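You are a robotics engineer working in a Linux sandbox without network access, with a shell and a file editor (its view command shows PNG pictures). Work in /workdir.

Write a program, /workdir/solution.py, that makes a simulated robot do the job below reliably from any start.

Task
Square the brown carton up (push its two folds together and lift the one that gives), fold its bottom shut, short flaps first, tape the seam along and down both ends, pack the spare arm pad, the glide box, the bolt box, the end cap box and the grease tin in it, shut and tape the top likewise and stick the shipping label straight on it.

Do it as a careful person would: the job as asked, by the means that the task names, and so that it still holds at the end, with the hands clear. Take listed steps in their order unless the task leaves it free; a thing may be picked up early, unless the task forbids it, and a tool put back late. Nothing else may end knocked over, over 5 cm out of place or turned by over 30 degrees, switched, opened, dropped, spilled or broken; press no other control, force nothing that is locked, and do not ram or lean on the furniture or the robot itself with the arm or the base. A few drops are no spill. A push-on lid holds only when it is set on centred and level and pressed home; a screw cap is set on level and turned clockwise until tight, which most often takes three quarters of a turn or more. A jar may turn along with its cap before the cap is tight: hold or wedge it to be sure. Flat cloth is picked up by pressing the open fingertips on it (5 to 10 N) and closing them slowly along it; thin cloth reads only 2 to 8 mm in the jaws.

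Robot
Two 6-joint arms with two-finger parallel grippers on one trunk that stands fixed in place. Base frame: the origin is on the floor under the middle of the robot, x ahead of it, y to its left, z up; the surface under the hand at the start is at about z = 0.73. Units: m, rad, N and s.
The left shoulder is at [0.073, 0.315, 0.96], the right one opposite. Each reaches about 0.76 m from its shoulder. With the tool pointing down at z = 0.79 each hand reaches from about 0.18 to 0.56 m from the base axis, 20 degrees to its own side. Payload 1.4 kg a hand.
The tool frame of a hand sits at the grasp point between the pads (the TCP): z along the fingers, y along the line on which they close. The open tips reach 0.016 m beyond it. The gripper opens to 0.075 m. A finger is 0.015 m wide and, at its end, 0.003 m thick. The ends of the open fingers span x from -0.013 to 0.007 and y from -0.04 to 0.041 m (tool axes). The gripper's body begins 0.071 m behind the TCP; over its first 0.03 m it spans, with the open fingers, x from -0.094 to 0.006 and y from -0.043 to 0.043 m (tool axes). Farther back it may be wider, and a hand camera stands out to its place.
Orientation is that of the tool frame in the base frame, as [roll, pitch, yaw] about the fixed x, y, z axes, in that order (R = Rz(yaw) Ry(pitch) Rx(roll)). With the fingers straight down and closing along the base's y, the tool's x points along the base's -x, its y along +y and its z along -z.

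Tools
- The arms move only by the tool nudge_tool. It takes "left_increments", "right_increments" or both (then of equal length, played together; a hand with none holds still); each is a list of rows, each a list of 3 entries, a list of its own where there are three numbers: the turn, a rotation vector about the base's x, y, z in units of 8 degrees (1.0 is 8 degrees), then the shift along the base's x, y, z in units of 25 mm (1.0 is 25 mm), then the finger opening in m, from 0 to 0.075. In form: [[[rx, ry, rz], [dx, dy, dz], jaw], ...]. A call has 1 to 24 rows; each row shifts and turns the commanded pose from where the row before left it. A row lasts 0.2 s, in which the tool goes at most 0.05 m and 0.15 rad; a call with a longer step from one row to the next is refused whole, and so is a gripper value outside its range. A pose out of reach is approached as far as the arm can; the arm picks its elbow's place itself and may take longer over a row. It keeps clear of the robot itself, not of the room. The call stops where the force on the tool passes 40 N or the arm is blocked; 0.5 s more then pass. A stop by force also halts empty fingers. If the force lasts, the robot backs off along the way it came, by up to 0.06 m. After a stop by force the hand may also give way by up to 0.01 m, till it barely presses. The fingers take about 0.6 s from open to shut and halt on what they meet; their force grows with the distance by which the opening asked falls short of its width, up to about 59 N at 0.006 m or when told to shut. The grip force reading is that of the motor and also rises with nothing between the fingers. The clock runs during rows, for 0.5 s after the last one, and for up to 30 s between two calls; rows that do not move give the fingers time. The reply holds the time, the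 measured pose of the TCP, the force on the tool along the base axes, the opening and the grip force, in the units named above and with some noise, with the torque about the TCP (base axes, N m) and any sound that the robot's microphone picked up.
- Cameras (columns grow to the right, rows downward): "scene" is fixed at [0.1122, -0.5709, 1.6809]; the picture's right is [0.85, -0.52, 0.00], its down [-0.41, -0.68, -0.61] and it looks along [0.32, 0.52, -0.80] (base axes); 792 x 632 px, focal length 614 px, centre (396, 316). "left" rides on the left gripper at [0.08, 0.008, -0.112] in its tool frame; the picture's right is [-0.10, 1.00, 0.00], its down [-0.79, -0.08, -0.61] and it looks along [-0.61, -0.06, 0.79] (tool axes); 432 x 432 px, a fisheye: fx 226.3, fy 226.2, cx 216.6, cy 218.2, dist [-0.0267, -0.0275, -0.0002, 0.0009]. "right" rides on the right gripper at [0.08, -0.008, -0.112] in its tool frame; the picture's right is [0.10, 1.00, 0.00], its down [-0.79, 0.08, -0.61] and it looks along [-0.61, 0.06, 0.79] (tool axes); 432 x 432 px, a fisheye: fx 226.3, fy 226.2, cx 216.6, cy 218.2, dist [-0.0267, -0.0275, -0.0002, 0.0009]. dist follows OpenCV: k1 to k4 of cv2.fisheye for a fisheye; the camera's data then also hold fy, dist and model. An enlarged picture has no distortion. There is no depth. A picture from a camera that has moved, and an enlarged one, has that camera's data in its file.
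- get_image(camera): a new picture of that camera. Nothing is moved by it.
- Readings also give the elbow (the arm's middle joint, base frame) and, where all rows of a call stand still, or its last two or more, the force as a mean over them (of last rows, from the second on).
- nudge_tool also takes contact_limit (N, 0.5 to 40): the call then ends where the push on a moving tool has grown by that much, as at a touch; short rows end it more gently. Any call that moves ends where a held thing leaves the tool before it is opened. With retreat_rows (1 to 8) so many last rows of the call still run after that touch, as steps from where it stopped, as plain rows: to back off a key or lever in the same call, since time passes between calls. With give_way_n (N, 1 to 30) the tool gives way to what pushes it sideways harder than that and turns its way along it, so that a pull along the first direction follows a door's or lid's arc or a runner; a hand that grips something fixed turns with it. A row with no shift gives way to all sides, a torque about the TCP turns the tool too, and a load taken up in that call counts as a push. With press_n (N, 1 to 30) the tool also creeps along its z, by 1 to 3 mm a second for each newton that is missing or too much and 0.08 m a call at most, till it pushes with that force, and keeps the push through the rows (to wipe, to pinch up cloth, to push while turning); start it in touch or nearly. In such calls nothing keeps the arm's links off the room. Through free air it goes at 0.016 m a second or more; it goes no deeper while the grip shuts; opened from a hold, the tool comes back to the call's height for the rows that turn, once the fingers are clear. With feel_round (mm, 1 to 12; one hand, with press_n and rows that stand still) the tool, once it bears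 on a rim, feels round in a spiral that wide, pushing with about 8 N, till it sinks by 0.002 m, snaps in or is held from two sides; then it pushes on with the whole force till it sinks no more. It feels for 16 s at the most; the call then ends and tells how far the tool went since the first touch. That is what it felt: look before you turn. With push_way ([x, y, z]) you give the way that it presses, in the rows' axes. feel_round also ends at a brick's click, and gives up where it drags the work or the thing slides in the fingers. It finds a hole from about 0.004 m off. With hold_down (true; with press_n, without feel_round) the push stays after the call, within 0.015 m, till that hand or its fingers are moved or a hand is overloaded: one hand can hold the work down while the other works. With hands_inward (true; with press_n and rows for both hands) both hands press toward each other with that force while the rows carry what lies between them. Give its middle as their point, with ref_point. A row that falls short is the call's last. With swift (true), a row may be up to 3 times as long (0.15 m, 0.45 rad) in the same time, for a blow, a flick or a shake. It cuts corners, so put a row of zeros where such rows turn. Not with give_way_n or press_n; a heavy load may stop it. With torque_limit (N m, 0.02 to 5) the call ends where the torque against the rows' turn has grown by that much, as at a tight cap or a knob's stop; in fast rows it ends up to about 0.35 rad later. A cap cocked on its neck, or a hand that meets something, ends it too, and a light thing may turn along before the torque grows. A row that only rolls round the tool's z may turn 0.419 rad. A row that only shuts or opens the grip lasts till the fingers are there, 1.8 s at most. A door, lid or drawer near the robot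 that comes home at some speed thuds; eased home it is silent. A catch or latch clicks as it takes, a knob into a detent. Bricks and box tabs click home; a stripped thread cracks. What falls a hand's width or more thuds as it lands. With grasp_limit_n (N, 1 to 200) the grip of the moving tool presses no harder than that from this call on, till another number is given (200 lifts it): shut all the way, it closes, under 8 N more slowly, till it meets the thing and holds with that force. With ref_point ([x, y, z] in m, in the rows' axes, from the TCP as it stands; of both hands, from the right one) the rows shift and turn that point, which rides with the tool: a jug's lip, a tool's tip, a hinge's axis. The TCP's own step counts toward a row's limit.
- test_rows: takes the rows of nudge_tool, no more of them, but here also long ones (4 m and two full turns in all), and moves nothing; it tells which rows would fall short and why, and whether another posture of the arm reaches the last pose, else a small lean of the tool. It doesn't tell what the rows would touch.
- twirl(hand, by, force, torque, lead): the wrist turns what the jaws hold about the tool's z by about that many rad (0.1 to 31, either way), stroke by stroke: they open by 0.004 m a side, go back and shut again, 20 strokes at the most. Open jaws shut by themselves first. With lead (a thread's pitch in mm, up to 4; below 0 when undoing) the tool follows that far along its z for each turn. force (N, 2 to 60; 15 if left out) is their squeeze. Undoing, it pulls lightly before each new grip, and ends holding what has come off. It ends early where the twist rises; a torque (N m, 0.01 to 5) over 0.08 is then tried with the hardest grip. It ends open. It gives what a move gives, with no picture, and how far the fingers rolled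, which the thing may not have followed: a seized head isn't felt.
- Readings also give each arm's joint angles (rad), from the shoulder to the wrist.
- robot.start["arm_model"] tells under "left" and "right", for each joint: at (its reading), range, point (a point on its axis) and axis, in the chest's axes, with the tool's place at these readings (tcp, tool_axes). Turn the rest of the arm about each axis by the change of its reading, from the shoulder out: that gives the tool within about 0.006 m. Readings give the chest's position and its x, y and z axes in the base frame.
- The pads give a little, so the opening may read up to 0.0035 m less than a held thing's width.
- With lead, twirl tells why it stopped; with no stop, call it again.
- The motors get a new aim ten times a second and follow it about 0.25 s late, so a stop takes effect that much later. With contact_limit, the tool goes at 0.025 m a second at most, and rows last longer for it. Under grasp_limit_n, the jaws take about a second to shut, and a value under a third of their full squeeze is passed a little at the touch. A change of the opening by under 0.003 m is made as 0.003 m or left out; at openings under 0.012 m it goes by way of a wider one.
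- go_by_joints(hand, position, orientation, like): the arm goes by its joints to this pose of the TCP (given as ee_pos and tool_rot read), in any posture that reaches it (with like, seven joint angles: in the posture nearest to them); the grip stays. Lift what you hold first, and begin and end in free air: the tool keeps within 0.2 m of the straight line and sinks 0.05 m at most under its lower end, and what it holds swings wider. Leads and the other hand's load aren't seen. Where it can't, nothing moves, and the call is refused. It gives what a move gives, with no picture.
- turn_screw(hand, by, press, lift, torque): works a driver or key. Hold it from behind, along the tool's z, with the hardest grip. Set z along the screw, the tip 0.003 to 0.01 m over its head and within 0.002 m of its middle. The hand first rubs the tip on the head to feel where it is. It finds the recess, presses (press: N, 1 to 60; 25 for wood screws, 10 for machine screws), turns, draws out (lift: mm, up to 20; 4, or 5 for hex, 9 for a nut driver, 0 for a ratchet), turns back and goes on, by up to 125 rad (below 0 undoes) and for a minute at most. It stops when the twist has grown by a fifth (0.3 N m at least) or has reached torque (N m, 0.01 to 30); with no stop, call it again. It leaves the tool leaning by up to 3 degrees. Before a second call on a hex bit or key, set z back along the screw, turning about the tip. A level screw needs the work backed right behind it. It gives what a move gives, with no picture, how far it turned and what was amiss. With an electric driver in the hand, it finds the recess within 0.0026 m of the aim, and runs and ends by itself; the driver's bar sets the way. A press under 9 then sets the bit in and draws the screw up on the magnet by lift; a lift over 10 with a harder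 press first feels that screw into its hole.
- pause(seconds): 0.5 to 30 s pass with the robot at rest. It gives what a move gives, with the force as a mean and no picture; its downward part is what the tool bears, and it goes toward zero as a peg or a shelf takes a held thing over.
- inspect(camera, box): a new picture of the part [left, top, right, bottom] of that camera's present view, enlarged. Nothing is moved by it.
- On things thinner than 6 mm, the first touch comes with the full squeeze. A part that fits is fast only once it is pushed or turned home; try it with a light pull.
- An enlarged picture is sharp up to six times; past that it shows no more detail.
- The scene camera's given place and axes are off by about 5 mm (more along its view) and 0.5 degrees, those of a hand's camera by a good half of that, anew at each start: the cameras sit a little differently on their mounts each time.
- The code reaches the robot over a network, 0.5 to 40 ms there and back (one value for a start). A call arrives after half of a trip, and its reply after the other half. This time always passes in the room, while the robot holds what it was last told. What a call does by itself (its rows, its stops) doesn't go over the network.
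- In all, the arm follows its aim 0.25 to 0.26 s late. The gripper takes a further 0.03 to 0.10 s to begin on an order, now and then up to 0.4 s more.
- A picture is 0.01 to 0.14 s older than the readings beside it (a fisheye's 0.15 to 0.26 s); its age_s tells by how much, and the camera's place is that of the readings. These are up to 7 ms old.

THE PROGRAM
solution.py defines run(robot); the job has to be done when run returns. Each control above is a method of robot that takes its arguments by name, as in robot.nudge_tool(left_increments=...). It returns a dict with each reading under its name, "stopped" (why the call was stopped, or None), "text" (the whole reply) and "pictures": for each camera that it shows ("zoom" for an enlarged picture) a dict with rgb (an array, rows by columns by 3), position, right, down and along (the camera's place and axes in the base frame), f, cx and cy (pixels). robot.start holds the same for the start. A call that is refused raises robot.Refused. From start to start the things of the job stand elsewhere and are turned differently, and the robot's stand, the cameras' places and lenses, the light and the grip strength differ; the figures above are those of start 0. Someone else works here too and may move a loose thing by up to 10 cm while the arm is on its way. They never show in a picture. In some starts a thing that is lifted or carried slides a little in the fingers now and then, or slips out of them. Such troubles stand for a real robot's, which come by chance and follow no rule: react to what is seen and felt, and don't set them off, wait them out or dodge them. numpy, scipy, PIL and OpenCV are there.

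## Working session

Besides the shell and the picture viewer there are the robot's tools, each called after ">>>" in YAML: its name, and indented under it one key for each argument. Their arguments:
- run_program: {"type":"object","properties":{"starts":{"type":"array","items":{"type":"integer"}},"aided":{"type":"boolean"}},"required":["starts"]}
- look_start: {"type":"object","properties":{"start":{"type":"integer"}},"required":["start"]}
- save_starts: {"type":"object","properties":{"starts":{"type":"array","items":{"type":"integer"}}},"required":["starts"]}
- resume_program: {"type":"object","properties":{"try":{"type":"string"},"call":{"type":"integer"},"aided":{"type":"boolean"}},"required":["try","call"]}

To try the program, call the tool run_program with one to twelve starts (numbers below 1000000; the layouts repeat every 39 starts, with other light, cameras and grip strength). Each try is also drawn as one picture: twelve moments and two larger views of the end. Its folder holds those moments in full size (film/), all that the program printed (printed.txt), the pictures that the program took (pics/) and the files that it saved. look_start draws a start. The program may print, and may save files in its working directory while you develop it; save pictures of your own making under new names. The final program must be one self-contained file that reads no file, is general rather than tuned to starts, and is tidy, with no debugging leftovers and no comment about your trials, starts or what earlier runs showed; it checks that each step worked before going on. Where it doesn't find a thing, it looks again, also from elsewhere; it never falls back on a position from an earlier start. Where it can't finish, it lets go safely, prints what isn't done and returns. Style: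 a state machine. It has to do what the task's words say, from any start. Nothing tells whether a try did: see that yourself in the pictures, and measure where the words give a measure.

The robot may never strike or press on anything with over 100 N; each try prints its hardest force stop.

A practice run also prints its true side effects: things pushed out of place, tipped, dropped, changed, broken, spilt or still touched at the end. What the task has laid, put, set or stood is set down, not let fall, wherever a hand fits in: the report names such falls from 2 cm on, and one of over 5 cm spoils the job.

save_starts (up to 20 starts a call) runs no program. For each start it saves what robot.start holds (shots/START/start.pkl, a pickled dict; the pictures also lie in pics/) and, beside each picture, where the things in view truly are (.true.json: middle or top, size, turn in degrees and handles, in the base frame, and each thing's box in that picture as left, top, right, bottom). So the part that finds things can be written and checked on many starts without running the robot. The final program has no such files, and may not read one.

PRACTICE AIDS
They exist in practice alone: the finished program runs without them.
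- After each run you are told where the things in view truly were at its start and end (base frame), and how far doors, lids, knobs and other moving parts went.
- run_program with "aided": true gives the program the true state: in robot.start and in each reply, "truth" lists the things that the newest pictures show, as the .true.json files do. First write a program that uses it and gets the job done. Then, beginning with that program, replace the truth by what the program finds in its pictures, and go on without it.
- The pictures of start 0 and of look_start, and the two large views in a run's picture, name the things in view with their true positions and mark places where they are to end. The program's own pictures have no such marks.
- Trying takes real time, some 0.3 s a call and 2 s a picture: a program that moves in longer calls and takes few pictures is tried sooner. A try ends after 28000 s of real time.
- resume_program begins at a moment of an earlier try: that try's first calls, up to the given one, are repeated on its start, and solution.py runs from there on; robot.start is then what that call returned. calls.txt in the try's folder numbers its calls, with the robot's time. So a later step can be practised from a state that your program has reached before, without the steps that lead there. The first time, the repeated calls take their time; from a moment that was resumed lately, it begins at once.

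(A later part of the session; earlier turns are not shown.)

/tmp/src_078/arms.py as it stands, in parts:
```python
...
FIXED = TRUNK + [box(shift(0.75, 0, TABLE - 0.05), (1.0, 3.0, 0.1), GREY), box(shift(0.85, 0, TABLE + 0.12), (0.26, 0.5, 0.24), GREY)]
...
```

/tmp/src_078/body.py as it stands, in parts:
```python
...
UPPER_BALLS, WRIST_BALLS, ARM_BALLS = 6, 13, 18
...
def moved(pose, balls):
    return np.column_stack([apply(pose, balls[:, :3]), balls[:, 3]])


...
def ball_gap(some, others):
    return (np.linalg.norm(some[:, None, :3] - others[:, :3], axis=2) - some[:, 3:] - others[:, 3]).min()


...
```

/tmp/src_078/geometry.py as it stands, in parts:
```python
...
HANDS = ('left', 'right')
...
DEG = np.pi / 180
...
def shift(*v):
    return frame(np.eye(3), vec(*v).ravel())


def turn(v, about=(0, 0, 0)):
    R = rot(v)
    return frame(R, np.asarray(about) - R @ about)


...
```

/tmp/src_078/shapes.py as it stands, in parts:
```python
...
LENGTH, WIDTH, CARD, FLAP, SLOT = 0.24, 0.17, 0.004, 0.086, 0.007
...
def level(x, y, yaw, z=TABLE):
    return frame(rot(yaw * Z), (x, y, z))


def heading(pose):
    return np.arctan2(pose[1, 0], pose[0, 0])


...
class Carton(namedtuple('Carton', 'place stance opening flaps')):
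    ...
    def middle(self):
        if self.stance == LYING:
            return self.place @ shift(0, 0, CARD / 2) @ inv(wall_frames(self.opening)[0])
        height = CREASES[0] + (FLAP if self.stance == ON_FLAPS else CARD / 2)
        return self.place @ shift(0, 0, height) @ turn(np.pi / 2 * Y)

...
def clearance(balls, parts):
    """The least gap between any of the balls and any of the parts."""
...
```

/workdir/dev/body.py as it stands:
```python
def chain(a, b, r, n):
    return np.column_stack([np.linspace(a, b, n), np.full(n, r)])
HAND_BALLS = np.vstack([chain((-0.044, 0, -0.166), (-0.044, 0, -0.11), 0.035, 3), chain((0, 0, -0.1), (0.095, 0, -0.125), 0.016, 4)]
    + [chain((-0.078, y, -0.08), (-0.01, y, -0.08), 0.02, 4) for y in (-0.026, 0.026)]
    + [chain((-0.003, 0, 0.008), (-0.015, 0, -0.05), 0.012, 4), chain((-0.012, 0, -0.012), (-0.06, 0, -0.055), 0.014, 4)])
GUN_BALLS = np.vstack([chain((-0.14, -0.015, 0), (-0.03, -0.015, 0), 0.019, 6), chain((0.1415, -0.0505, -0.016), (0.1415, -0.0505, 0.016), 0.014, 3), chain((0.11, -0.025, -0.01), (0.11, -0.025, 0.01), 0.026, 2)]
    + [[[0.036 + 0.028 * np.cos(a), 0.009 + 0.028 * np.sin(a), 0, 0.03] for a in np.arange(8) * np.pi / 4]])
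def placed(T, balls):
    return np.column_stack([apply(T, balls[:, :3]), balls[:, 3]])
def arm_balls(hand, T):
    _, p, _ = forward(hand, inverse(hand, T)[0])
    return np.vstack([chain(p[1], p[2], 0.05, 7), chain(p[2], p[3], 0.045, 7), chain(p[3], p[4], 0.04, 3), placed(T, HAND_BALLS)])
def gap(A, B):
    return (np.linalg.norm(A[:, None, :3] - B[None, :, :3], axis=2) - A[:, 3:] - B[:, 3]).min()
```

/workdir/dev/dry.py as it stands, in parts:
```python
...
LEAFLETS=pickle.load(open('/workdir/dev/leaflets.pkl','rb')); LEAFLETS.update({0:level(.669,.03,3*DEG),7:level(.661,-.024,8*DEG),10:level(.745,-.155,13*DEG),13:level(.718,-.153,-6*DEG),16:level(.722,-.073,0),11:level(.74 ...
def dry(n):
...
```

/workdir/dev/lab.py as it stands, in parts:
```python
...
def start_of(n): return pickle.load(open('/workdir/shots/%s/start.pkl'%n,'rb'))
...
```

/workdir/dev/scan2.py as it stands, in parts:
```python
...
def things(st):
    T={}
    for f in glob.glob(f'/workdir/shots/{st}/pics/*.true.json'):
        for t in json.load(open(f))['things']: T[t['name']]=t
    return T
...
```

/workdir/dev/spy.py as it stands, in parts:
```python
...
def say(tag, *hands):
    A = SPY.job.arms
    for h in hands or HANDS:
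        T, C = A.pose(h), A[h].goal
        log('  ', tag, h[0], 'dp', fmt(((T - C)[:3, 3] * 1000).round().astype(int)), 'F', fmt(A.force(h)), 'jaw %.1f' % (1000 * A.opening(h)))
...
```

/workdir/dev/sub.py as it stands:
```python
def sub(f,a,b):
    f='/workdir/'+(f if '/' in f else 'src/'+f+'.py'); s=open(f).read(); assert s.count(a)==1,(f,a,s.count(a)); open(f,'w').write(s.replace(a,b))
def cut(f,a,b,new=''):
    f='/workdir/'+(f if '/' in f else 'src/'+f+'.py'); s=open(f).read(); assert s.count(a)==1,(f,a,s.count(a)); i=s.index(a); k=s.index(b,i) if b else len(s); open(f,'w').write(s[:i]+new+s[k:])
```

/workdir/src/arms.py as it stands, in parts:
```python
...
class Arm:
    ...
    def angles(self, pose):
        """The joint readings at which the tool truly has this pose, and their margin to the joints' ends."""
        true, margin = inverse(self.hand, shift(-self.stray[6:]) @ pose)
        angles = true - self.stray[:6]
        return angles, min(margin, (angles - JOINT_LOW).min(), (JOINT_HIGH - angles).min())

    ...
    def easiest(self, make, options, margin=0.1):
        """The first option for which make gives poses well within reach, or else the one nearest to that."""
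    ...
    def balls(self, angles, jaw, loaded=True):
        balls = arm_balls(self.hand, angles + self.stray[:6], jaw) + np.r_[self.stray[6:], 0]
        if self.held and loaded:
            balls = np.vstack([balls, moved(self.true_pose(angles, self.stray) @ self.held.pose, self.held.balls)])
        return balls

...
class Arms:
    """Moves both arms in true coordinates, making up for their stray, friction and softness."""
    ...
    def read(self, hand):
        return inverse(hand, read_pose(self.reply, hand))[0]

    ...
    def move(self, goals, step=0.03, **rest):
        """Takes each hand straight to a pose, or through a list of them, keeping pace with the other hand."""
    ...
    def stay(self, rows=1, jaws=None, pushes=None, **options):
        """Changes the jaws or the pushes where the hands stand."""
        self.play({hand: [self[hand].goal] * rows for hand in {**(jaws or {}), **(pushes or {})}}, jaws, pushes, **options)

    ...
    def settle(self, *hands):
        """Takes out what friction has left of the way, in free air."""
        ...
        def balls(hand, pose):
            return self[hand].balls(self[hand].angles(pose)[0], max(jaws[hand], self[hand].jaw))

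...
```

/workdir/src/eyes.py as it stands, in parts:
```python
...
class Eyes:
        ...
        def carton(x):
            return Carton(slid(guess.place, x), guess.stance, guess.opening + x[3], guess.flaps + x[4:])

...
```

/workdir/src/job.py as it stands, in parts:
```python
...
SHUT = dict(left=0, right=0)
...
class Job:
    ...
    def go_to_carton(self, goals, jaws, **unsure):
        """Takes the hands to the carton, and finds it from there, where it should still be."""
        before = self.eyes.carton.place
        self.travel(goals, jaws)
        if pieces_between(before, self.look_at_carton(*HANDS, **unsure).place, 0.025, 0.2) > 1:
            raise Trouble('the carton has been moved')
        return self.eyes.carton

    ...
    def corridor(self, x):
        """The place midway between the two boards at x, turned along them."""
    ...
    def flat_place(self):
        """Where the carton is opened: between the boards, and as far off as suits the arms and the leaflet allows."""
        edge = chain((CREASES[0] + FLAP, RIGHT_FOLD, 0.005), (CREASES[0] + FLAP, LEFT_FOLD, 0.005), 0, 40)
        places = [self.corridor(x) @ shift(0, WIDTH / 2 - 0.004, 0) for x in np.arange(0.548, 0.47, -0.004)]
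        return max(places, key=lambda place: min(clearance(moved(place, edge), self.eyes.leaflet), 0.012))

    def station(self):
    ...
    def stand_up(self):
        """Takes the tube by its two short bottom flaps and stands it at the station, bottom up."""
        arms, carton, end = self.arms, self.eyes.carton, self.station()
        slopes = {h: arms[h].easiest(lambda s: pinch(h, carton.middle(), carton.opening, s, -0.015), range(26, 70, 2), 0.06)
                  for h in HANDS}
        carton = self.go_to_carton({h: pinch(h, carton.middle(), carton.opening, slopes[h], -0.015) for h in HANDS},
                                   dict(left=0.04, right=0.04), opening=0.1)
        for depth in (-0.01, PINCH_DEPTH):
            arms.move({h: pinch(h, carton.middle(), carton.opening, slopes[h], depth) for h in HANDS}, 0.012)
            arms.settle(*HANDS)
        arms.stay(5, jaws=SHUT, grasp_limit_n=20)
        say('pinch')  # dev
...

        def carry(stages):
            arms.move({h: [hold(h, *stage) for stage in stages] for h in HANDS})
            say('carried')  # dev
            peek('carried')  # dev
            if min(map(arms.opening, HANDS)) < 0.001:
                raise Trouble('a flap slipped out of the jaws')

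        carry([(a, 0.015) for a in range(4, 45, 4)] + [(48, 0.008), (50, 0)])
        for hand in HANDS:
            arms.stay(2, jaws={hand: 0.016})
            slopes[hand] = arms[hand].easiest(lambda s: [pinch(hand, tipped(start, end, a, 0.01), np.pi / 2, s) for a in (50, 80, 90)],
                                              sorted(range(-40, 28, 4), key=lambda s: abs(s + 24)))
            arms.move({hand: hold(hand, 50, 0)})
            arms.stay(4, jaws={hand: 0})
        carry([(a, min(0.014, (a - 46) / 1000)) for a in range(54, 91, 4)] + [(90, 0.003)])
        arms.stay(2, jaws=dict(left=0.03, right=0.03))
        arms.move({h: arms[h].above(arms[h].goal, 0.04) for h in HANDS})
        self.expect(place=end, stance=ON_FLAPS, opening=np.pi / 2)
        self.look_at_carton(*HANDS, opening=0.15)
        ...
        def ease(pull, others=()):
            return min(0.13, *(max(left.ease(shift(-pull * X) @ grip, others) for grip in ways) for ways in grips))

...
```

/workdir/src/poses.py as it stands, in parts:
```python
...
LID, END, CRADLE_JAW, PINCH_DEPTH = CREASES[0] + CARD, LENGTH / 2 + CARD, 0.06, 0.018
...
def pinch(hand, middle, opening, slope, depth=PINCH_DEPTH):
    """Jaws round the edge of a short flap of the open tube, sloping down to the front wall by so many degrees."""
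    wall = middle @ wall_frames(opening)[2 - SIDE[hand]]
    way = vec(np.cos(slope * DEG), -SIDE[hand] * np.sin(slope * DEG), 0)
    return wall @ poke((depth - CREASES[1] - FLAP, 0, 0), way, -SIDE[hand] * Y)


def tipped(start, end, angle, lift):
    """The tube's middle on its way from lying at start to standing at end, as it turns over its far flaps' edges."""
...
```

```bash
cd /workdir; cat src/shapes.py | head -112; cat src/body.py; cat dev/layouts.py | head -40
```

```text
# ---------------------------------------------------------------- the things, as boxes and discs

TABLE, BOARD = 0.73, 0.012
LENGTH, WIDTH, CARD, FLAP, SLOT = 0.24, 0.17, 0.004, 0.086, 0.007
CREASES = (0.051, 0.047)
ROLLER, ROLLER_RADIUS = vec(0.1415, -0.0505, 0.002), 0.012
GREY, BROWN, WOOD, AMBER, RED, BLUE, GREEN, BLACK, WHITE = range(9)
LYING, ON_FLAPS, ON_BOTTOM = range(3)

Part = namedtuple('Part', 'pose half colour disc')


def box(pose, size, colour):
    return Part(pose, np.asarray(size, float) / 2, colour, False)


def disc(pose, diameter, height, colour):
    return Part(pose, vec(diameter, diameter, height) / 2, colour, True)


def placed(pose, parts):
    return [part._replace(pose=pose @ part.pose) for part in parts]


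def level(x, y, yaw, z=TABLE):
    return frame(rot(yaw * Z), (x, y, z))


def heading(pose):
    return np.arctan2(pose[1, 0], pose[0, 0])


def slid(pose, x):
    """A pose shifted by x[:2] on the table and turned by x[2] about its own upright."""
    return shift(x[0], x[1], 0) @ turn(x[2] * Z, pose[:3, 3]) @ pose


# Each thing's frame lies under it, on what it stands on; the gun's lies in its middle, with x toward its nose.
SHAPES = {
    'order board': [box(shift(0, 0, BOARD / 2), (0.34, 0.2, BOARD), WOOD)],
    'packing board': [box(shift(0, 0, BOARD / 2), (0.34, 0.28, BOARD), WOOD)],
    'spare arm pad': [box(shift(0, 0, 0.012), (0.158, 0.047, 0.023), BLACK)],
    'glide box': [box(shift(0, 0, 0.019), (0.075, 0.05, 0.038), BLUE)],
    'bolt box': [box(shift(0, 0, 0.015), (0.06, 0.04, 0.03), RED)],
    'end cap box': [box(shift(0, 0, 0.017), (0.055, 0.04, 0.034), AMBER)],
    'grease tin': [disc(shift(0, 0, 0.015), 0.052, 0.03, GREEN)],
    'feeder': [box(shift(0, 0, 0.037), (0.106, 0.119, 0.074), BLACK)],
    'label': [box(np.eye(4), (0.114, 0.076, 0.001), WHITE)],
    'gun': [disc(shift(0.036, 0.0095, 0.002), 0.107, 0.047, AMBER), disc(shift(0.036, 0.0095, 0.006), 0.072, 0.04, RED),
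            box(shift(-0.089, -0.016, 0.001), (0.125, 0.02, 0.027), RED), disc(shift(ROLLER), 0.024, 0.047, AMBER),
            disc(shift(ROLLER + 0.001 * Z), 0.022, 0.05, BLACK),
            box(shift(0.1137, 0.0007, 0.002) @ turn(-49.6 * DEG * Z), (0.114, 0.001, 0.047), AMBER)],
}
GUN_HEIGHT, LABEL_ON_FEEDER = 0.029, shift(-0.031, 0, 0.075)
# The leaflet leans back from its lower edge. Its white is too like the table's grey, so it is found by its drawings.
LEAFLET = placed(turn(-60 * DEG * Y), [box(shift(0.15, 0, -0.002), (0.3, 0.42, 0.004), WHITE)])
DRAWINGS = placed(turn(-60 * DEG * Y), [disc(shift(up, y, 0), 0.064, 0.001, BROWN) for up, row in (
    (0.225, (0.152, 0.052, -0.05, -0.15)), (0.134, (0.152, 0.052, -0.05)), (0.047, (0.104, -0.099))) for y in row])


def wall_frames(opening):
    """The frames of the front, left, back and right wall: x along the tube, y along the wall, z inward.

    They are given from the tube's middle, with y toward the left wall and z toward the back wall."""
    rise = WIDTH * vec(0, -np.cos(opening), np.sin(opening))
    corners = np.array([-LENGTH * Y - rise, LENGTH * Y - rise, LENGTH * Y + rise, -LENGTH * Y + rise]) / 2
    frames = []
    for a, b in zip(corners, np.roll(corners, -1, 0)):
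        along = unit(b - a)
        inward = vec(0, -along[2], along[1])
        frames.append(frame(np.column_stack([X, along, inward]), (a + b) / 2 - inward * CARD / 2))
    return frames


class Carton(namedtuple('Carton', 'place stance opening flaps')):
    """The carton. Its place lies on the table, under the front wall when it lies and else under its middle, with y
    along the long walls. The flaps' angles are those of the end that faces the robot or faces up."""

    def middle(self):
        if self.stance == LYING:
            return self.place @ shift(0, 0, CARD / 2) @ inv(wall_frames(self.opening)[0])
        height = CREASES[0] + (FLAP if self.stance == ON_FLAPS else CARD / 2)
        return self.place @ shift(0, 0, height) @ turn(np.pi / 2 * Y)

    def centre(self):
        """The standing carton's middle, with z up."""
        return raised(self.place, self.middle()[2, 3] - TABLE)

    def parts(self):
        parts, far_end = [], np.pi / 2 if self.stance == ON_BOTTOM else 0.0
        for i, wall in enumerate(wall_frames(self.opening)):
            span, crease = (LENGTH, WIDTH)[i % 2], CREASES[i % 2]
            parts.append(box(wall, (2 * crease, span, CARD), BROWN))
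            for end, angle in ((-1, self.flaps[i]), (1, far_end)):
                hinge = wall @ shift(end * crease * X) @ turn(-end * angle * Y)
                parts.append(box(hinge @ shift(end * FLAP / 2 * X), (FLAP, span - SLOT, CARD), BROWN))
        return placed(self.middle(), parts)


def clearance(balls, parts):
    """The least gap between any of the balls and any of the parts."""
    if not parts:
        return 1.0
    poses, half = np.array([part.pose for part in parts]), np.array([part.half for part in parts])
    local = np.einsum('pji,pbj->pbi', poses[:, :3, :3], balls[:, :3] - poses[:, None, :3, 3])
    beyond = np.abs(local) - half[:, None]
    discs = np.array([part.disc for part in parts])
    beyond[discs, :, 0] = np.hypot(local[discs, :, 0], local[discs, :, 1]) - half[discs, :1]
    beyond[discs, :, 1] = -1
    return (np.linalg.norm(np.maximum(beyond, 0), axis=2) + np.minimum(beyond.max(2), 0) - balls[:, 3]).min()


# ---------------------------------------------------------------- the robot's own shape

# Cuts through a finger: height along the tool's z, its far edge along x, its thickness.
FINGER = np.array([[0.016, -0.008, 0.003], [0.0, -0.014, 0.008], [-0.02, -0.034, 0.014], [-0.04, -0.056, 0.022],
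                   [-0.055, -0.09, 0.028], [-0.07, -0.094, 0.028]])
FINGER_EDGE, OPEN_TIPS = 0.006, np.array([[0.005, -0.0403, TIP], [0.005, 0.0403, TIP]])
UPPER_BALLS, WRIST_BALLS, ARM_BALLS = 6, 13, 18


def chain(a, b, radius, count):
    """Balls (x, y, z, radius) in a row."""
    return np.column_stack([np.linspace(a, b, count), np.full(count, radius)])


def cover(part):
    """Balls that cover a longish part."""
    reach = (part.half[0] - 0.6 * part.half[1]) * X
    return moved(part.pose, chain(-reach, reach, 1.1 * part.half[1], 2 + int(part.half[0] / part.half[1])))


def moved(pose, balls):
    return np.column_stack([apply(pose, balls[:, :3]), balls[:, 3]])


PALM = np.vstack([chain((-0.044, 0, -0.166), (-0.044, 0, -0.11), 0.035, 3),
                  chain((0, 0, -0.1), (0.07, 0, -0.118), 0.012, 4), [[0.092, 0, -0.124, 0.022]]]
                 + [chain((-0.078, y, -0.08), (-0.01, y, -0.08), 0.02, 4) for y in (-0.026, 0.026)])
FINGER_BALLS = np.vstack([chain((-0.002, 0, 0.008), (-0.01, 0, -0.05), 0.01, 5),
                          chain((-0.014, 0, -0.014), (-0.06, 0, -0.055), 0.012, 4)])


def ball_gap(some, others):
    return (np.linalg.norm(some[:, None, :3] - others[:, :3], axis=2) - some[:, 3:] - others[:, 3]).min()


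def arm_balls(hand, q, jaw):
    """Balls that cover an arm from its shoulder to its fingertips."""
    T, p, axes = forward(hand, q)
    fingers = [FINGER_BALLS + [0, side * (jaw / 2 + 0.002), 0, 0] for side in (-1, 1)]
    return np.vstack([chain(p[1], p[2], 0.05, 6), chain(p[2], p[3], 0.045, 7), chain(p[3], p[4], 0.04, 3),
                      chain(p[4] + 0.04 * axes[4], p[4] + 0.068 * axes[4], 0.033, 2), moved(T, np.vstack([PALM] + fingers))])


def hand_hulls(jaw, margin):
    """Convex pieces of a hand in the tool's frame, grown by a margin."""
    def cut(z, xs, ys):
        return [(x, y, z) for x in xs for y in ys]

    hulls = [cut(-0.056, (-0.09, 0.008), (-0.052, 0, 0.052)) + cut(-0.1, (-0.09, 0.008), (-0.052, 0, 0.052)),
             cut(-0.09, (-0.07, -0.015), (-0.033, 0.033)) + cut(-0.17, (-0.07, -0.015), (-0.033, 0.033))]
    for side in (-1, 1):
        cuts = [cut(z + margin, (far - margin, FINGER_EDGE + margin),
                    side * (jaw / 2 + vec(-margin, thick + margin))) for z, far, thick in FINGER]
        hulls += [a + b for a, b in zip(cuts, cuts[1:])]
    return [np.array(hull) for hull in hulls]
exec(open('/workdir/dev/lab.py').read())
def layout(n):
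    th=[]
    for f in glob.glob('/workdir/shots/%d/pics/*.true.json'%n):
        t=json.load(open(f)); th+=t['things'] if isinstance(t,dict) else t
    K=truth_carton(th); P=true_poses(th)
    F=K[0]@wall_frames(K[1])[0]
    return Carton(level(*F[:2,3],heading(F)),LYING,2*DEG,np.zeros(4)),P,th
if __name__=='__main__':
  for n in range(20):
    C,P,th=layout(n); U=C.place
    L,R=apply(U,[0,.12,.016]),apply(U,[0,-.29,.016])
    parts=lambda *ns:[p for k in ns if k in P for p in placed(P[k],SHAPES[k])]
    g=lambda p,*ns:1000*clearance(np.array([[*p[:2],.74,0]]),parts(*ns))
    print(n,'c',U[:2,3],'h %3.0f'%(heading(U)/DEG),'L',L[:2],'gap %3.0f'%g(L,'order board'),'R',R[:2],'gap %3.0f gun %3.0f'%(g(R,'packing board'),g(R,'gun')),'ob',P['order board'][:2,3],'%3.0f'%(heading(P['order board'])/DEG),'pb',P['packing board'][:2,3],'%3.0f'%(heading(P['packing board'])/DEG),'gun',P['gun'][:2,3],'%3.0f'%(heading(P['gun'])/DEG),'lab',P['label'][:2,3] if 'label' in P else '')
```

```bash
cd /workdir; cat src/eyes.py
```

```text
# ---------------------------------------------------------------- knowing where things are

ITEMS = ('spare arm pad', 'glide box', 'bolt box', 'end cap box', 'grease tin')
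CAMERAS = ('scene',) + HANDS
STRAY_SIGMA = vec(0.007, 0.005, 0.004, 0.05, 0.02, 0.04, 0.003, 0.004, 0.002)
SCENE_SIGMA, MOUNT_SIGMA = vec(0.005, 0.005, 0.008, 0.009, 0.009, 0.009), vec(0.002, 0.002, 0.004, 0.005, 0.005, 0.005)
WRIST_LEVER = 0.21
FLAT = 2 * DEG
SPREADS, NEAR_SPREADS = (12, 9, 6, 4, 3, 2, 1.5, 1.3), (12, 9, 6, 4, 3, 3)
WELL_MET, BARELY_MET, HARDLY_MET = 0.45, 0.25, 0.18

Held = namedtuple('Held', 'name pose balls weight')


class Eyes:
    """Keeps the places of the carton and the other things, and brings them up to date from pictures."""

    def __init__(self, robot, arms):
        self.robot, self.arms = robot, arms
        self.mount = {camera: np.zeros(6) for camera in CAMERAS}
        self.likely = {camera: (np.zeros(6), MOUNT_SIGMA if camera in HANDS else SCENE_SIGMA) for camera in CAMERAS}
        self.fitting = {hand: inv(read_pose(robot.start, hand)) @ View(robot.start['pictures'][hand]).pose for hand in HANDS}
        self.scene = View(robot.start['pictures']['scene'])
        self.grey, self.things, self.load, self.missing = {}, {}, {}, set()
        self.carton, self.leaflet = None, []

    def camera_pose(self, view, stray, mount):
        if view.camera == 'scene':
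            return nudged(view.pose_told, mount)
        return nudged(self.arms[view.camera].true_pose(view.angles, stray) @ self.fitting[view.camera], mount)

    def look(self, *cameras):
        return [self.view_of(camera, self.robot.get_image(camera=camera)['pictures'][camera]) for camera in cameras]

    def overlook(self, point, radius):
        """The fixed camera's enlarged picture of what lies round a point."""
        size = vec(*self.scene.free.shape[::-1])
        half = np.minimum(radius * self.scene.focal / np.linalg.norm(point - self.scene.pose[:3, 3]), size / 2 - 1)
        middle = np.clip(self.scene.project(point)[0], half, size - half)
        corners = np.r_[middle - half, middle + half].astype(int).tolist()
        return [self.view_of('scene', self.robot.inspect(camera='scene', box=corners)['pictures']['zoom'])]

    def view_of(self, camera, picture):
        """A picture with its camera's true pose, its colours balanced and the arms masked."""
        view = View(picture)
        view.camera, view.pose_told, stray = camera, view.pose, None
        if camera in HANDS:
            view.angles, stray = inverse(camera, view.pose @ inv(self.fitting[camera]))[0], self.arms[camera].stray
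        view.pose = self.camera_pose(view, stray, self.mount[camera])
        view.trust = min(1.0, (700 / view.focal[0]) ** 1.5)
        for hand in HANDS:
            angles, jaw = self.arms.read(hand), self.arms.opening(hand)
            balls = self.arms[hand].balls(angles, jaw, False)
            view.hide_balls(balls[:WRIST_BALLS] if hand == camera else balls, 0.008)
            for hull in hand_hulls(jaw, 0.0025) if hand == camera else ():
                view.hide(apply(self.arms.pose(hand), hull))
        if camera not in self.grey:
            self.grey[camera] = view.table_grey()
        view.tints -= self.grey[camera]
        return view

    def parts(self, *but):
        """All that is known to be there, the held things too, but for those named."""
        poses = dict(self.things)
        poses.update({name: self.carton.place @ pose for name, pose in self.load.items() if 'carton' not in but})
        poses.update({arm.held.name: self.arms.pose(arm.hand) @ arm.held.pose for arm in self.arms.arm.values() if arm.held})
        parts = [part for name, pose in poses.items() if name not in but for part in placed(pose, SHAPES[name])]
        return parts + (self.carton.parts() if self.carton and 'carton' not in but else [])

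    @staticmethod
    def hunt(shape, guess, views, reach, swing):
        """The pose near a guess at which a shape lies best over its colours, and its score."""
        sectors, found = int(np.ceil(swing / 0.4)) or 1, []
        for yaw in np.linspace(-swing, swing, 2 * sectors + 1)[1::2]:
            pose = slid(guess, (0, 0, yaw))
            move, score = search(placed(pose, shape), pose[:3, 3], views, reach, swing / sectors)
            found.append((slid(pose, move), score))
        return max(found, key=lambda pair: pair[1])

    def first_look(self, views):
        """Finds the carton and the boards roughly, each in the picture that shows it best."""
        flat = Carton(np.eye(4), LYING, FLAT, np.zeros(4))
        wanted = {'carton': (flat.parts(), level(0.45, 0.08, 0), 0.22, 0.8),
                  'order board': (SHAPES['order board'], level(0.52, 0.36, 0), 0.22, 0.6),
                  'packing board': (SHAPES['packing board'], level(0.52, -0.38, 0), 0.22, 0.6)}
        for name, (shape, guess, reach, swing) in wanted.items():
            found = [(self.hunt(shape, guess, [view], reach, swing), view.camera) for view in views]
            (pose, score), _ = max(found, key=lambda one: one[0][1] * (1.5 if one[1] == 'scene' else 1))
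            if score < 0.15:
                raise Trouble(f"can't see the {name}")
            self.things[name] = pose
        self.carton = flat._replace(place=self.things.pop('carton'))

    def find_small_things(self, views):
        """Finds what lies on the two boards."""
        order, packing = (raised(self.things[name], BOARD) for name in ('order board', 'packing board'))
        wanted = {name: (SHAPES[name], order, 0 if SHAPES[name][0].disc else np.pi / 2) for name in ITEMS}
        wanted['gun'] = (SHAPES['gun'], raised(packing, GUN_HEIGHT), 0.8)
        wanted['feeder'] = (SHAPES['feeder'] + placed(LABEL_ON_FEEDER, SHAPES['label']), packing, 0.8)
        for name, (shape, guess, swing) in wanted.items():
            self.things[name], score = self.hunt(shape, guess, views, 0.18, swing)
            if score < 0.05:
                raise Trouble(f"can't see the {name}")
        self.things['label'] = self.things['feeder'] @ LABEL_ON_FEEDER

    def find_leaflet(self, clearest, views):
        """Finds the leaflet that stands behind the carton, if there is one."""
        guess, _ = self.hunt(DRAWINGS, level(0.73, 0, 0), clearest, 0.22, 0.4)
        pose, met = self.adjust(LEAFLET, guess, (0.015, 0.015, 0, 0, 0, 0.12), views)
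        note('leaflet', met=met, at=list(pose[:2, 3]), turn=heading(pose) / DEG)  # dev
        self.leaflet = placed(pose, LEAFLET) if met > BARELY_MET else []

    def sight_fingertips(self, hand, views):
        """Learns where a hand's camera sits from where the open fingertips show: they stay dark in all its pictures."""
        views, seen = [view for view in views if view.camera == hand], []
        light = np.max([np.exp(view.tints[..., 2]) for view in views], 0)
        for u, v in views[0].project(OPEN_TIPS, self.fitting[hand]).astype(int) - 20:
            patch = cv2.resize(light[v:v + 40, u:u + 40], None, fx=4, fy=4, interpolation=cv2.INTER_CUBIC)
            blobs = cv2.connectedComponents((patch < np.percentile(patch, (3, 60)).mean()).astype(np.uint8))[1]
            rows, columns = np.nonzero(blobs == np.bincount(blobs[-1], blobs[-1] > 0).argmax())
            seen.append((u + (columns[rows < rows.min() + 8].mean() - 1.5) / 4, v + rows.min() / 4 - 0.5))

        def misfit(x):
            return np.r_[(views[0].project(OPEN_TIPS, nudged(self.fitting[hand], x * MOUNT_SIGMA)) - seen).ravel() / 0.3, x]

        best = least_squares(misfit, np.zeros(6))
        if best.cost < 25:
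            self.likely[hand] = (best.x * MOUNT_SIGMA, MOUNT_SIGMA * (0.1, 0.1, 0.1, 1, 1, 1))

    def calibrate(self, views, spreads):
        """Fits the strays of the arms, the mounts of the cameras and the places of all things to the pictures."""
        names, carton = list(self.things), self.carton.parts()

        def unpack(x):
            strays = dict(zip(HANDS, x[:18].reshape(2, 9) + np.outer(x[[3, 12]], WRIST_LEVER * np.eye(9)[6])))
            return strays, dict(zip(CAMERAS, x[18:36].reshape(3, 6))), x[36:].reshape(-1, 3)

        def build(x):
            strays, mounts, moves = unpack(x)
            parts = placed(slid(self.carton.place, moves[0]) @ inv(self.carton.place), carton)
            for name, move in zip(names, moves[1:]):
                parts += placed(slid(self.things[name], move), SHAPES[name])
            return parts, [self.camera_pose(view, strays.get(view.camera), mounts[view.camera]) for view in views]

        strays = [self.arms[hand].stray - self.arms[hand].stray[3] * WRIST_LEVER * np.eye(9)[6] for hand in HANDS]
        x = np.concatenate(strays + [self.mount[camera] for camera in CAMERAS] + [np.zeros(3 + 3 * len(names))])
        likely, sigma = np.hstack([(0 * STRAY_SIGMA, STRAY_SIGMA)] * 2 + [self.likely[camera] for camera in CAMERAS]
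                                  + [((0, 0, 0), (0.03, 0.03, 0.1))] * (1 + len(names)))
        x, met = fit(build, x, sigma, views, spreads=spreads, spacing=0.015, likely=likely)
        strays, self.mount, moves = unpack(x)
        self.carton = self.carton._replace(place=slid(self.carton.place, moves[0]))
        self.things = {name: slid(self.things[name], move) for name, move in zip(names, moves[1:])}
        for hand in HANDS:
            self.arms[hand].set_stray(strays[hand])
        for view in views:
            view.pose = self.camera_pose(view, strays.get(view.camera), self.mount[view.camera])
        return met

    def fit_carton(self, guess, views, opening, flaps):
        """The carton near a guess that agrees best with the pictures; opening and flaps tell how unsure those are."""
        def carton(x):
            return Carton(slid(guess.place, x), guess.stance, guess.opening + x[3], guess.flaps + x[4:])

        sigma = np.r_[0.02, 0.02, 0.1, opening, np.ones(4) * flaps] + 1e-5
        x, met = fit(lambda x: (carton(x).parts(), [view.pose for view in views]), np.zeros(8), sigma, views,
                     self.parts('carton'), SPREADS)
        return carton(x), met

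    def find_carton(self, views, guesses=None, opening=0.0, flaps=0.02):
        """Brings the carton up to date, looking farther round if it isn't where it was thought to be."""
        guesses = guesses or [self.carton]
        found = [self.fit_carton(guess, views, opening, flaps) for guess in guesses]
        if max(met for _, met in found) < WELL_MET:
            for guess in guesses:
                place, _ = self.hunt(placed(inv(guess.place), guess.parts()), guess.place, views, 0.13, 0.8)
                found.append(self.fit_carton(guess._replace(place=place), views, opening, flaps))
        carton, met = max(found, key=lambda pair: pair[1])
        note('carton', met=[m for _, m in found], carton=carton, views=views)  # dev
        if met < BARELY_MET:
            raise Trouble("can't make out the carton")
        self.carton = carton
        return carton

    def adjust(self, shape, pose, sigma, views, but=None, spreads=SPREADS):
        """The pose near a guess at which a shape agrees best with the pictures; sigma goes by the guess's own axes."""
        cameras = [view.pose for view in views]
        x, met = fit(lambda x: (placed(nudged(pose, x), shape), cameras), np.zeros(6), np.add(sigma, 1e-5), views,
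                     self.parts(but), spreads, 0.006)
        return nudged(pose, x), met

    def find(self, name, views, sure=True, reach=0.13):
        """Brings a thing's place up to date, looking farther round if it isn't where it was thought to be."""
        shape, guess, sigma = SHAPES[name], self.things[name], (0.015, 0.015, 0.002, 0, 0, 0.12)
        found = [self.adjust(shape, guess, sigma, views, name)]
        if found[0][1] < WELL_MET or not sure:
            guess, _ = self.hunt(shape, guess, views, reach, {'grease tin': 0, 'gun': np.pi}.get(name, np.pi / 2))
            found.append(self.adjust(shape, guess, np.add(sigma, [0, 0, 0.006, 0, 0, 0]), views, name))
        pose, met = max(found, key=lambda pair: pair[1])
        note('find', met=[m for _, m in found], thing=(name, pose), views=views)  # dev
        if met < BARELY_MET:
            self.missing.add(name)
            raise Trouble(f"can't make out the {name}")
        self.missing.discard(name)
        self.things[name] = pose
        return pose

    def find_held(self, hand, views):
        """Brings up to date how a thing sits in the jaws: it may have slid or swivelled between them."""
        arm, tool_pose = self.arms[hand], self.arms.pose(hand)
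        held, found = arm.held, []
        for swivel in (0, -0.18, 0.18, -0.4, 0.4):
            found.append(self.adjust(placed(held.pose, SHAPES[held.name]), tool_pose @ turn(swivel * Y),
                                     (0.008, 0.002, 0.008, 0.02, 0.1, 0.02), views, held.name, NEAR_SPREADS))
            if found[0][1] >= WELL_MET:
                break
        moved_tool, met = max(found, key=lambda pair: pair[1])
        note('held', met=[m for _, m in found], thing=(held.name, moved_tool @ held.pose), views=views, moved=(inv(tool_pose) @ moved_tool)[:3, 3] * 1000, turned=rotvec((inv(tool_pose) @ moved_tool)[:3, :3]) / DEG)  # dev
        if met >= HARDLY_MET:
            arm.held = held._replace(pose=inv(tool_pose) @ moved_tool @ held.pose)
        return met >= HARDLY_MET
```

```bash
cd /workdir; cat > dev/t40.py <<'E'
exec(open('/workdir/dev/layouts.py').read().split("if __name__")[0])
A=Arms(type('R',(),dict(start=start_of(0)))())
for x in (.48,.50,.52,.548):
  for y in (0.0,):
    start=level(x,y,0); end=level(.42,y,54*DEG)
    print('x',x,'y',y)
    for h in HANDS:
      out=[]
      for a,depth in ((0,-0.015),(0,PINCH_DEPTH),(12,PINCH_DEPTH),(25,PINCH_DEPTH),(38,PINCH_DEPTH),(50,PINCH_DEPTH),(70,PINCH_DEPTH),(90,PINCH_DEPTH)):
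        ok=[s for s in range(-40,90,2) if A[h].ease(pinch(h,tipped(start,end,a,0.01),np.pi/2,s,depth))>0.06]
        out.append('%d:%s'%(a,(ok[0],ok[-1]) if ok else None))
      print('  ',h,' '.join(out))
    for s in (30,40,50,60,70):
      B={h:A[h].balls(A[h].angles(pinch(h,tipped(start,end,0,0.0),np.pi/2,s,-0.015))[0],0.04) for h in HANDS}
      print('     s',s,'arms %.3f'%ball_gap(*B.values()),'self',['%.3f'%ball_gap(b[:UPPER_BALLS],b[ARM_BALLS:]) for b in B.values()],'trunk',['%.3f'%clearance(b[UPPER_BALLS:],FIXED) for b in B.values()])
E
python3 dev/t40.py; dev/g 078_start7 centre 220 | head -30
```

```text
x 0.48 y 0.0
   left 0:(60, 88) 0:(20, 88) 12:(-2, 88) 25:(-22, 72) 38:(-40, 52) 50:(-40, 34) 70:(-40, 10) 90:(0, 30)
   right 0:(60, 88) 0:(20, 88) 12:(-2, 88) 25:(-22, 72) 38:(-40, 52) 50:(-40, 34) 70:(-40, 4) 90:(-40, -28)
     s 30 arms 0.104 self ['0.120', '0.120'] trunk ['-0.002', '-0.002']
     s 40 arms 0.099 self ['0.135', '0.135'] trunk ['-0.001', '-0.001']
     s 50 arms 0.098 self ['0.140', '0.140'] trunk ['0.005', '0.005']
     s 60 arms 0.100 self ['0.136', '0.136'] trunk ['0.015', '0.015']
     s 70 arms 0.103 self ['0.138', '0.138'] trunk ['0.031', '0.031']
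x 0.5 y 0.0
   left 0:(22, 88) 0:(18, 88) 12:(-2, 88) 25:(-22, 72) 38:(-40, 52) 50:(-40, 34) 70:(-40, 10) 90:(0, 30)
   right 0:(22, 88) 0:(18, 88) 12:(-2, 88) 25:(-22, 72) 38:(-40, 52) 50:(-40, 34) 70:(-40, 4) 90:(-40, -28)
     s 30 arms 0.111 self ['0.132', '0.132'] trunk ['0.018', '0.018']
     s 40 arms 0.105 self ['0.147', '0.147'] trunk ['0.019', '0.019']
     s 50 arms 0.104 self ['0.150', '0.150'] trunk ['0.025', '0.025']
     s 60 arms 0.104 self ['0.147', '0.147'] trunk ['0.035', '0.035']
     s 70 arms 0.107 self ['0.150', '0.150'] trunk ['0.051', '0.051']
x 0.52 y 0.0
   left 0:(20, 88) 0:(16, 88) 12:(-4, 88) 25:(-22, 70) 38:(-40, 52) 50:(-40, 34) 70:(-40, 10) 90:(0, 30)
   right 0:(20, 88) 0:(16, 88) 12:(-4, 88) 25:(-22, 70) 38:(-40, 52) 50:(-40, 34) 70:(-40, 4) 90:(-40, -28)
     s 30 arms 0.117 self ['0.144', '0.144'] trunk ['0.038', '0.038']
     s 40 arms 0.111 self ['0.159', '0.159'] trunk ['0.039', '0.039']
     s 50 arms 0.108 self ['0.161', '0.161'] trunk ['0.045', '0.045']
     s 60 arms 0.108 self ['0.159', '0.159'] trunk ['0.055', '0.055']
     s 70 arms 0.110 self ['0.162', '0.162'] trunk ['0.071', '0.071']
x 0.548 y 0.0
   left 0:(18, 88) 0:(12, 88) 12:(-6, 86) 25:(-24, 68) 38:(-40, 50) 50:(-40, 34) 70:(-40, 10) 90:(0, 30)
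   right 0:(18, 88) 0:(12, 88) 12:(-6, 86) 25:(-24, 68) 38:(-40, 50) 50:(-40, 34) 70:(-40, 4) 90:(-40, -28)
     s 30 arms 0.124 self ['0.160', '0.160'] trunk ['0.059', '0.059']
     s 40 arms 0.117 self ['0.177', '0.177'] trunk ['0.067', '0.067']
     s 50 arms 0.114 self ['0.179', '0.179'] trunk ['0.073', '0.073']
     s 60 arms 0.114 self ['0.178', '0.178'] trunk ['0.083', '0.083']
     s 70 arms 0.115 self ['0.177', '0.177'] trunk ['0.087', '0.087']
44 == centre t=67
45 carton met [0.69] at 0.373 0.001 25 open 2 flaps 0/0/-0/0 err [-2.1 2.4 -0.1] -0.1 tilt 0 open 2.0 bot 0/0/0/-0
49 carton met [0.66] at 0.374 -0.001 25 open 2 flaps 0/0/-1/0 err [-1.1 0.2 -0.1] -0.3 tilt 0 open 2.0 bot 0/0/0/-0
67 carton met [0.49] at 0.526 -0.005 5 open 2 flaps 0/0/-1/0 err [ 0.1 2.1 -0.1] -1.1 tilt 0 open 2.0 bot 0/0/0/-0
68    TROUBLE centre the carton isn't between the boards T[0.534 -0.092 0.737] a[0.99 0.10 0.00] b6 tilt 0 open 2.0 bot 0/0/0/-0 F [0 0 1] [0 0 2]
73 carton met [0.83] at 0.524 -0.008 6 open 2 flaps 0/0/-1/0 err [-1.3 -0.7 -0.1] -0.2 tilt 0 open 2.0 bot 0/0/0/-0
77 carton met [0.63] at 0.526 -0.007 5 open 2 flaps 0/0/-0/0 err [ 0. 0.1 -0.1] -0.5 tilt 0 open 2.0 bot 0/0/0/-0
86 carton met [0.50] at 0.531 -0.009 7 open 2 flaps 0/0/-1/0 err [-0.1 0.1 -0. ] -0.8 tilt 0 open 2.0 bot 0/0/0/-0
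87    TROUBLE centre the carton isn't between the boards T[0.541 -0.093 0.737] a[0.99 0.13 -0.00] b8 tilt 0 open 2.0 bot 0/0/0/-0 F [0 0 1] [0 0 1]
```

```bash
cd /workdir; cat > dev/t41.py <<'E'
__name__='x'
exec(open('/workdir/dev/dry.py').read())
for n in range(20):
    j=dry(n); L=LEAFLETS[n]; p=j.flat_place(); c=j.eyes.carton.place
    print(n,'leaflet',L[:2,3],'%3.0f'%(heading(L)/DEG),'carton',c[:2,3],'%3.0f'%(heading(c)/DEG),'place',p[:2,3],'%3.0f'%(heading(p)/DEG), 'boards %3.0f %3.0f'%tuple(heading(j.eyes.things[k])/DEG for k in('order board','packing board')), 'gap %.0f'%(1000*((j.eyes.things['order board']-j.eyes.things['packing board'])[1,3]-.24)))
E
python3 dev/t41.py
```

```text
0 leaflet [0.669 0.03 ]   3 carton [0.482 0.063]   5 place [0.509 0.085]  -1 boards  -1  -1 gap 543
1 leaflet [ 0.734 -0.129]  -0 carton [0.439 0.037] -10 place [0.549 0.067]  -1 boards  -9   7 gap 515
2 leaflet [ 0.754 -0.096]  -2 carton [0.418 0.022]   8 place [0.542 0.032]   4 boards   4   4 gap 474
3 leaflet [ 0.782 -0.01 ]  -0 carton [0.49  0.075]   0 place [0.548 0.071]   0 boards   0   0 gap 490
4 leaflet [ 0.759 -0.034]  -3 carton [0.451 0.027] -16 place [0.547 0.03 ]   0 boards  -4   5 gap 506
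5 leaflet [ 0.725 -0.034]  -0 carton [0.44  0.025]   0 place [0.548 0.038]   0 boards   0   0 gap 523
6 leaflet [0.749 0.124]  -0 carton [0.397 0.182]   4 place [0.549 0.191]  -0 boards  -3   2 gap 467
7 leaflet [ 0.661 -0.024]   8 carton [ 0.376 -0.002]  25 place [ 0.49  -0.006]  -1 boards  -4   1 gap 509
8 leaflet [0.796 0.033]   9 carton [0.475 0.018]  -3 place [0.552 0.023]  -2 boards   4  -9 gap 482
9 leaflet [ 0.754 -0.01 ]  -3 carton [0.444 0.139]   3 place [0.543 0.135]   3 boards   9  -2 gap 481
10 leaflet [ 0.745 -0.155]  13 carton [ 0.416 -0.033]   7 place [ 0.536 -0.025]  -8 boards -15  -2 gap 497
11 leaflet [ 0.745 -0.12 ]   2 carton [ 0.432 -0.023]  17 place [ 0.548 -0.02 ]   0 boards  -4   4 gap 483
12 leaflet [ 0.701 -0.149]  -8 carton [ 0.377 -0.034]   4 place [ 0.533 -0.016]  -1 boards  -8   6 gap 471
13 leaflet [ 0.718 -0.153]  -6 carton [ 0.421 -0.042]   1 place [0.547 0.005]   1 boards   3  -1 gap 527
14 leaflet [0.725 0.009]   4 carton [0.472 0.072]  -9 place [0.541 0.057]   5 boards  -6  16 gap 541
15 leaflet [0.773 0.09 ]   3 carton [0.492 0.171]   4 place [0.552 0.188]  -3 boards  -7   1 gap 521
16 leaflet [ 0.722 -0.073]   0 carton [0.509 0.004] -13 place [0.554 0.001]  -4 boards -10   2 gap 526
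17 leaflet [0.749 0.056]   6 carton [0.442 0.104]  33 place [0.552 0.088]  -2 boards   2  -7 gap 538
18 leaflet [ 0.69  -0.105]   7 carton [0.423 0.003]  32 place [ 0.508 -0.011]  -3 boards  -6   0 gap 532
19 leaflet [0.744 0.085]   5 carton [0.422 0.183]   5 place [0.558 0.167] -13 boards  -8 -17 gap 502
```

```bash
cd /workdir; cat > /tmp/e.py <<'E'
exec(open('/workdir/dev/sub.py').read())
sub('job','''        places = [self.corridor(x) @ shift(0, WIDTH / 2 - 0.004, 0) for x in np.arange(0.548, 0.47, -0.004)]
        return max(places, key=lambda place: min(clearance(moved(place, edge), self.eyes.leaflet), 0.012))
''','''        places = [self.corridor(x) @ turn(yaw * DEG * Z) @ shift(0, WIDTH / 2 - 0.004, 0)
                  for yaw in sorted(range(-12, 13, 3), key=abs) for x in np.linspace(0.548, 0.504, 12)]
        return max(places, key=lambda place: min(clearance(moved(place, edge), self.eyes.leaflet), 0.009))
''')
cut('job','''        slopes = {h: arms[h].easiest(lambda s: pinch(h, carton.middle(), carton.opening, s, -0.015)''','''        def carry(stages):''','''        carton = self.go_to_carton({h: pinch(h, carton.middle(), carton.opening, 50, -0.015) for h in HANDS},
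                                   dict(left=0.04, right=0.04), opening=0.1)
        start = level(*carton.middle()[:2, 3], heading(carton.place))

        def hold(hand, angle, lift, slope=None):
            return pinch(hand, tipped(start, end, angle, lift), np.pi / 2, slopes[hand] if slope is None else slope)

''')
sub('job','''        carry([(a, 0.015) for a in range(4, 45, 4)] + [(48, 0.008), (50, 0)])
''','''        slopes = {h: arms[h].easiest(lambda s: [hold(h, a, 0, s) for a in (0, 50)], range(26, 46, 2), 0.06) for h in HANDS}
        arms.move({h: pinch(h, carton.middle(), carton.opening, 50, -0.01) for h in HANDS}, 0.012)
        arms.settle(*HANDS)
        arms.move({h: [pinch(h, carton.middle(), carton.opening, s) for s in (45, slopes[h])] for h in HANDS}, 0.012)
        arms.settle(*HANDS)
        arms.stay(5, jaws=SHUT, grasp_limit_n=20)
        say('pinch')  # dev
        carry([(a, 0.015) for a in range(4, 45, 4)] + [(48, 0.008), (50, 0)])
''')
sub('job','''lambda s: [pinch(hand, tipped(start, end, a, 0.01), np.pi / 2, s) for a in (50, 80, 90)],''','''lambda s: [hold(hand, a, 0.01, s) for a in (50, 80, 90)],''')
E
python3 /tmp/e.py; sed -n '/def stand_up/,/return .fold_short/p' src/job.py; time V=1 dev/dd 0 7 18 6
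```

```text
    def stand_up(self):
        """Takes the tube by its two short bottom flaps and stands it at the station, bottom up."""
        arms, carton, end = self.arms, self.eyes.carton, self.station()
        carton = self.go_to_carton({h: pinch(h, carton.middle(), carton.opening, 50, -0.015) for h in HANDS},
                                   dict(left=0.04, right=0.04), opening=0.1)
        start = level(*carton.middle()[:2, 3], heading(carton.place))

        def hold(hand, angle, lift, slope=None):
            return pinch(hand, tipped(start, end, angle, lift), np.pi / 2, slopes[hand] if slope is None else slope)

        def carry(stages):
            arms.move({h: [hold(h, *stage) for stage in stages] for h in HANDS})
            say('carried')  # dev
            peek('carried')  # dev
            if min(map(arms.opening, HANDS)) < 0.001:
                raise Trouble('a flap slipped out of the jaws')

        slopes = {h: arms[h].easiest(lambda s: [hold(h, a, 0, s) for a in (0, 50)], range(26, 46, 2), 0.06) for h in HANDS}
        arms.move({h: pinch(h, carton.middle(), carton.opening, 50, -0.01) for h in HANDS}, 0.012)
        arms.settle(*HANDS)
        arms.move({h: [pinch(h, carton.middle(), carton.opening, s) for s in (45, slopes[h])] for h in HANDS}, 0.012)
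        arms.settle(*HANDS)
        arms.stay(5, jaws=SHUT, grasp_limit_n=20)
        say('pinch')  # dev
        carry([(a, 0.015) for a in range(4, 45, 4)] + [(48, 0.008), (50, 0)])
        for hand in HANDS:
            arms.stay(2, jaws={hand: 0.016})
            slopes[hand] = arms[hand].easiest(lambda s: [hold(hand, a, 0.01, s) for a in (50, 80, 90)],
                                              sorted(range(-40, 28, 4), key=lambda s: abs(s + 24)))
            arms.move({hand: hold(hand, 50, 0)})
            arms.stay(4, jaws={hand: 0})
        carry([(a, min(0.014, (a - 46) / 1000)) for a in range(54, 91, 4)] + [(90, 0.003)])
        arms.stay(2, jaws=dict(left=0.03, right=0.03))
        arms.move({h: arms[h].above(arms[h].goal, 0.04) for h in HANDS})
        self.expect(place=end, stance=ON_FLAPS, opening=np.pi / 2)
        self.look_at_carton(*HANDS, opening=0.15)
        return 'fold_short'
0 tube [0.509 0.085]
0 stand_up reach l 0.024@438 +3; trunk r 0.023@430
0 fetch_board [0.375 0.04 ] [0.413 0.376]
0 tape trunk r 0.028@561
7 survey trunk l 0.029@276; around r 0.003@276 gun; trunk r 0.029@276
7 tube [ 0.502 -0.006]
7 stand_up reach l -0.035@438 +3; trunk l 0.024@430; trunk r 0.028@447
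7 tape trunk r 0.023@137
7 lay_gun trunk r 0.029@158
7 fetch_board [ 0.375 -0.01 ] [0.415 0.27 ]
7 pack carton l 0.002@132
7 tape trunk r 0.023@137
7 lay_gun trunk r 0.029@156
7 return_gun trunk r 0.022@172
7 label trunk r 0.029@732
18 tube [ 0.512 -0.011]
18 stand_up reach l -0.035@438 +3; trunk r 0.014@430
18 fetch_board [0.375 0.01 ] [0.462 0.277]
18 pack carton l 0.001@132
6 survey trunk l 0.029@276; trunk r 0.029@276
6 tube [0.549 0.191]
6 squeeze around l 0.002@358 order b; around r 0.000@329 packing
6 fetch_board [0.375 0.04 ] [0.454 0.444]
6 tape trunk r 0.018@561
real	0m33.320s
user	1m4.823s
sys	0m0.254s
```

```bash
cd /workdir; cat > dev/t40.py <<'E'
exec(open('/workdir/dev/layouts.py').read().split("if __name__")[0])
A=Arms(type('R',(),dict(start=start_of(0)))())
for x,y,yaw in ((.502,-.05,8),(.512,-.05,0),(.548,-.05,0),(.509,0,0),(.509,.04,0),(.548,.04,0)):
    start=level(x,y,yaw*DEG); end=level(.42,y,(54+130*y)*DEG)
    print('x',x,'y',y)
    for h in HANDS:
      out=[]
      for a,l in ((0,0),(4,.015),(25,.015),(44,.015),(48,.008),(50,0),(70,.014),(90,.014)):
        ok=[s for s in range(-40,90,2) if A[h].ease(pinch(h,tipped(start,end,a,l),np.pi/2,s))>0.06]
        out.append('%d:%s'%(a,(ok[0],ok[-1]) if ok else None))
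      print('  ',h,' '.join(out), 'table at 20/26: %.3f %.3f'%tuple(clearance(A[h].balls(A[h].angles(pinch(h,tipped(start,end,0,0),np.pi/2,s))[0],0.04)[UPPER_BALLS:],FIXED[2:]) for s in(20,26)))
E
python3 dev/t40.py
```

```text
x 0.502 y -0.05
   left 0:(18, 88) 4:(8, 88) 25:(-24, 68) 44:(-40, 38) 48:(-40, 34) 50:(-40, 34) 70:(-40, 2) 90:None table at 20/26: 0.043 0.058
   right 0:(22, 88) 4:(12, 88) 25:(-20, 72) 44:(-40, 44) 48:(-40, 40) 50:(-40, 38) 70:(-40, 6) 90:(-40, -22) table at 20/26: 0.029 0.046
x 0.512 y -0.05
   left 0:(18, 88) 4:(8, 88) 25:(-24, 66) 44:(-40, 38) 48:(-40, 34) 50:(-40, 34) 70:(-40, 2) 90:None table at 20/26: 0.031 0.048
   right 0:(22, 88) 4:(12, 88) 25:(-22, 72) 44:(-40, 44) 48:(-40, 40) 50:(-40, 38) 70:(-40, 6) 90:(-40, -22) table at 20/26: 0.031 0.048
x 0.548 y -0.05
   left 0:(10, 88) 4:(2, 88) 25:(-26, 64) 44:(-40, 38) 48:(-40, 34) 50:(-40, 34) 70:(-40, 2) 90:None table at 20/26: 0.028 0.046
   right 0:(16, 88) 4:(8, 88) 25:(-22, 70) 44:(-40, 44) 48:(-40, 40) 50:(-40, 38) 70:(-40, 6) 90:(-40, -22) table at 20/26: 0.028 0.046
x 0.509 y 0
   left 0:(20, 88) 4:(10, 88) 25:(-24, 70) 44:(-40, 42) 48:(-40, 38) 50:(-40, 36) 70:(-40, 8) 90:(8, 24) table at 20/26: 0.032 0.049
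   right 0:(20, 88) 4:(10, 88) 25:(-24, 70) 44:(-40, 42) 48:(-40, 38) 50:(-40, 36) 70:(-40, 4) 90:(-40, -28) table at 20/26: 0.032 0.049
x 0.509 y 0.04
   left 0:(22, 88) 4:(12, 88) 25:(-22, 72) 44:(-40, 44) 48:(-40, 40) 50:(-40, 38) 70:(-40, 12) 90:(-4, 38) table at 20/26: 0.032 0.049
   right 0:(18, 88) 4:(10, 88) 25:(-24, 68) 44:(-40, 40) 48:(-40, 36) 50:(-40, 34) 70:(-40, 0) 90:(-40, -34) table at 20/26: 0.032 0.049
x 0.548 y 0.04
   left 0:(16, 88) 4:(8, 88) 25:(-24, 70) 44:(-40, 44) 48:(-40, 40) 50:(-40, 38) 70:(-40, 12) 90:(-4, 38) table at 20/26: 0.028 0.046
   right 0:(10, 88) 4:(4, 88) 25:(-24, 64) 44:(-40, 40) 48:(-40, 36) 50:(-40, 34) 70:(-40, 0) 90:(-40, -34) table at 20/26: 0.028 0.046
```

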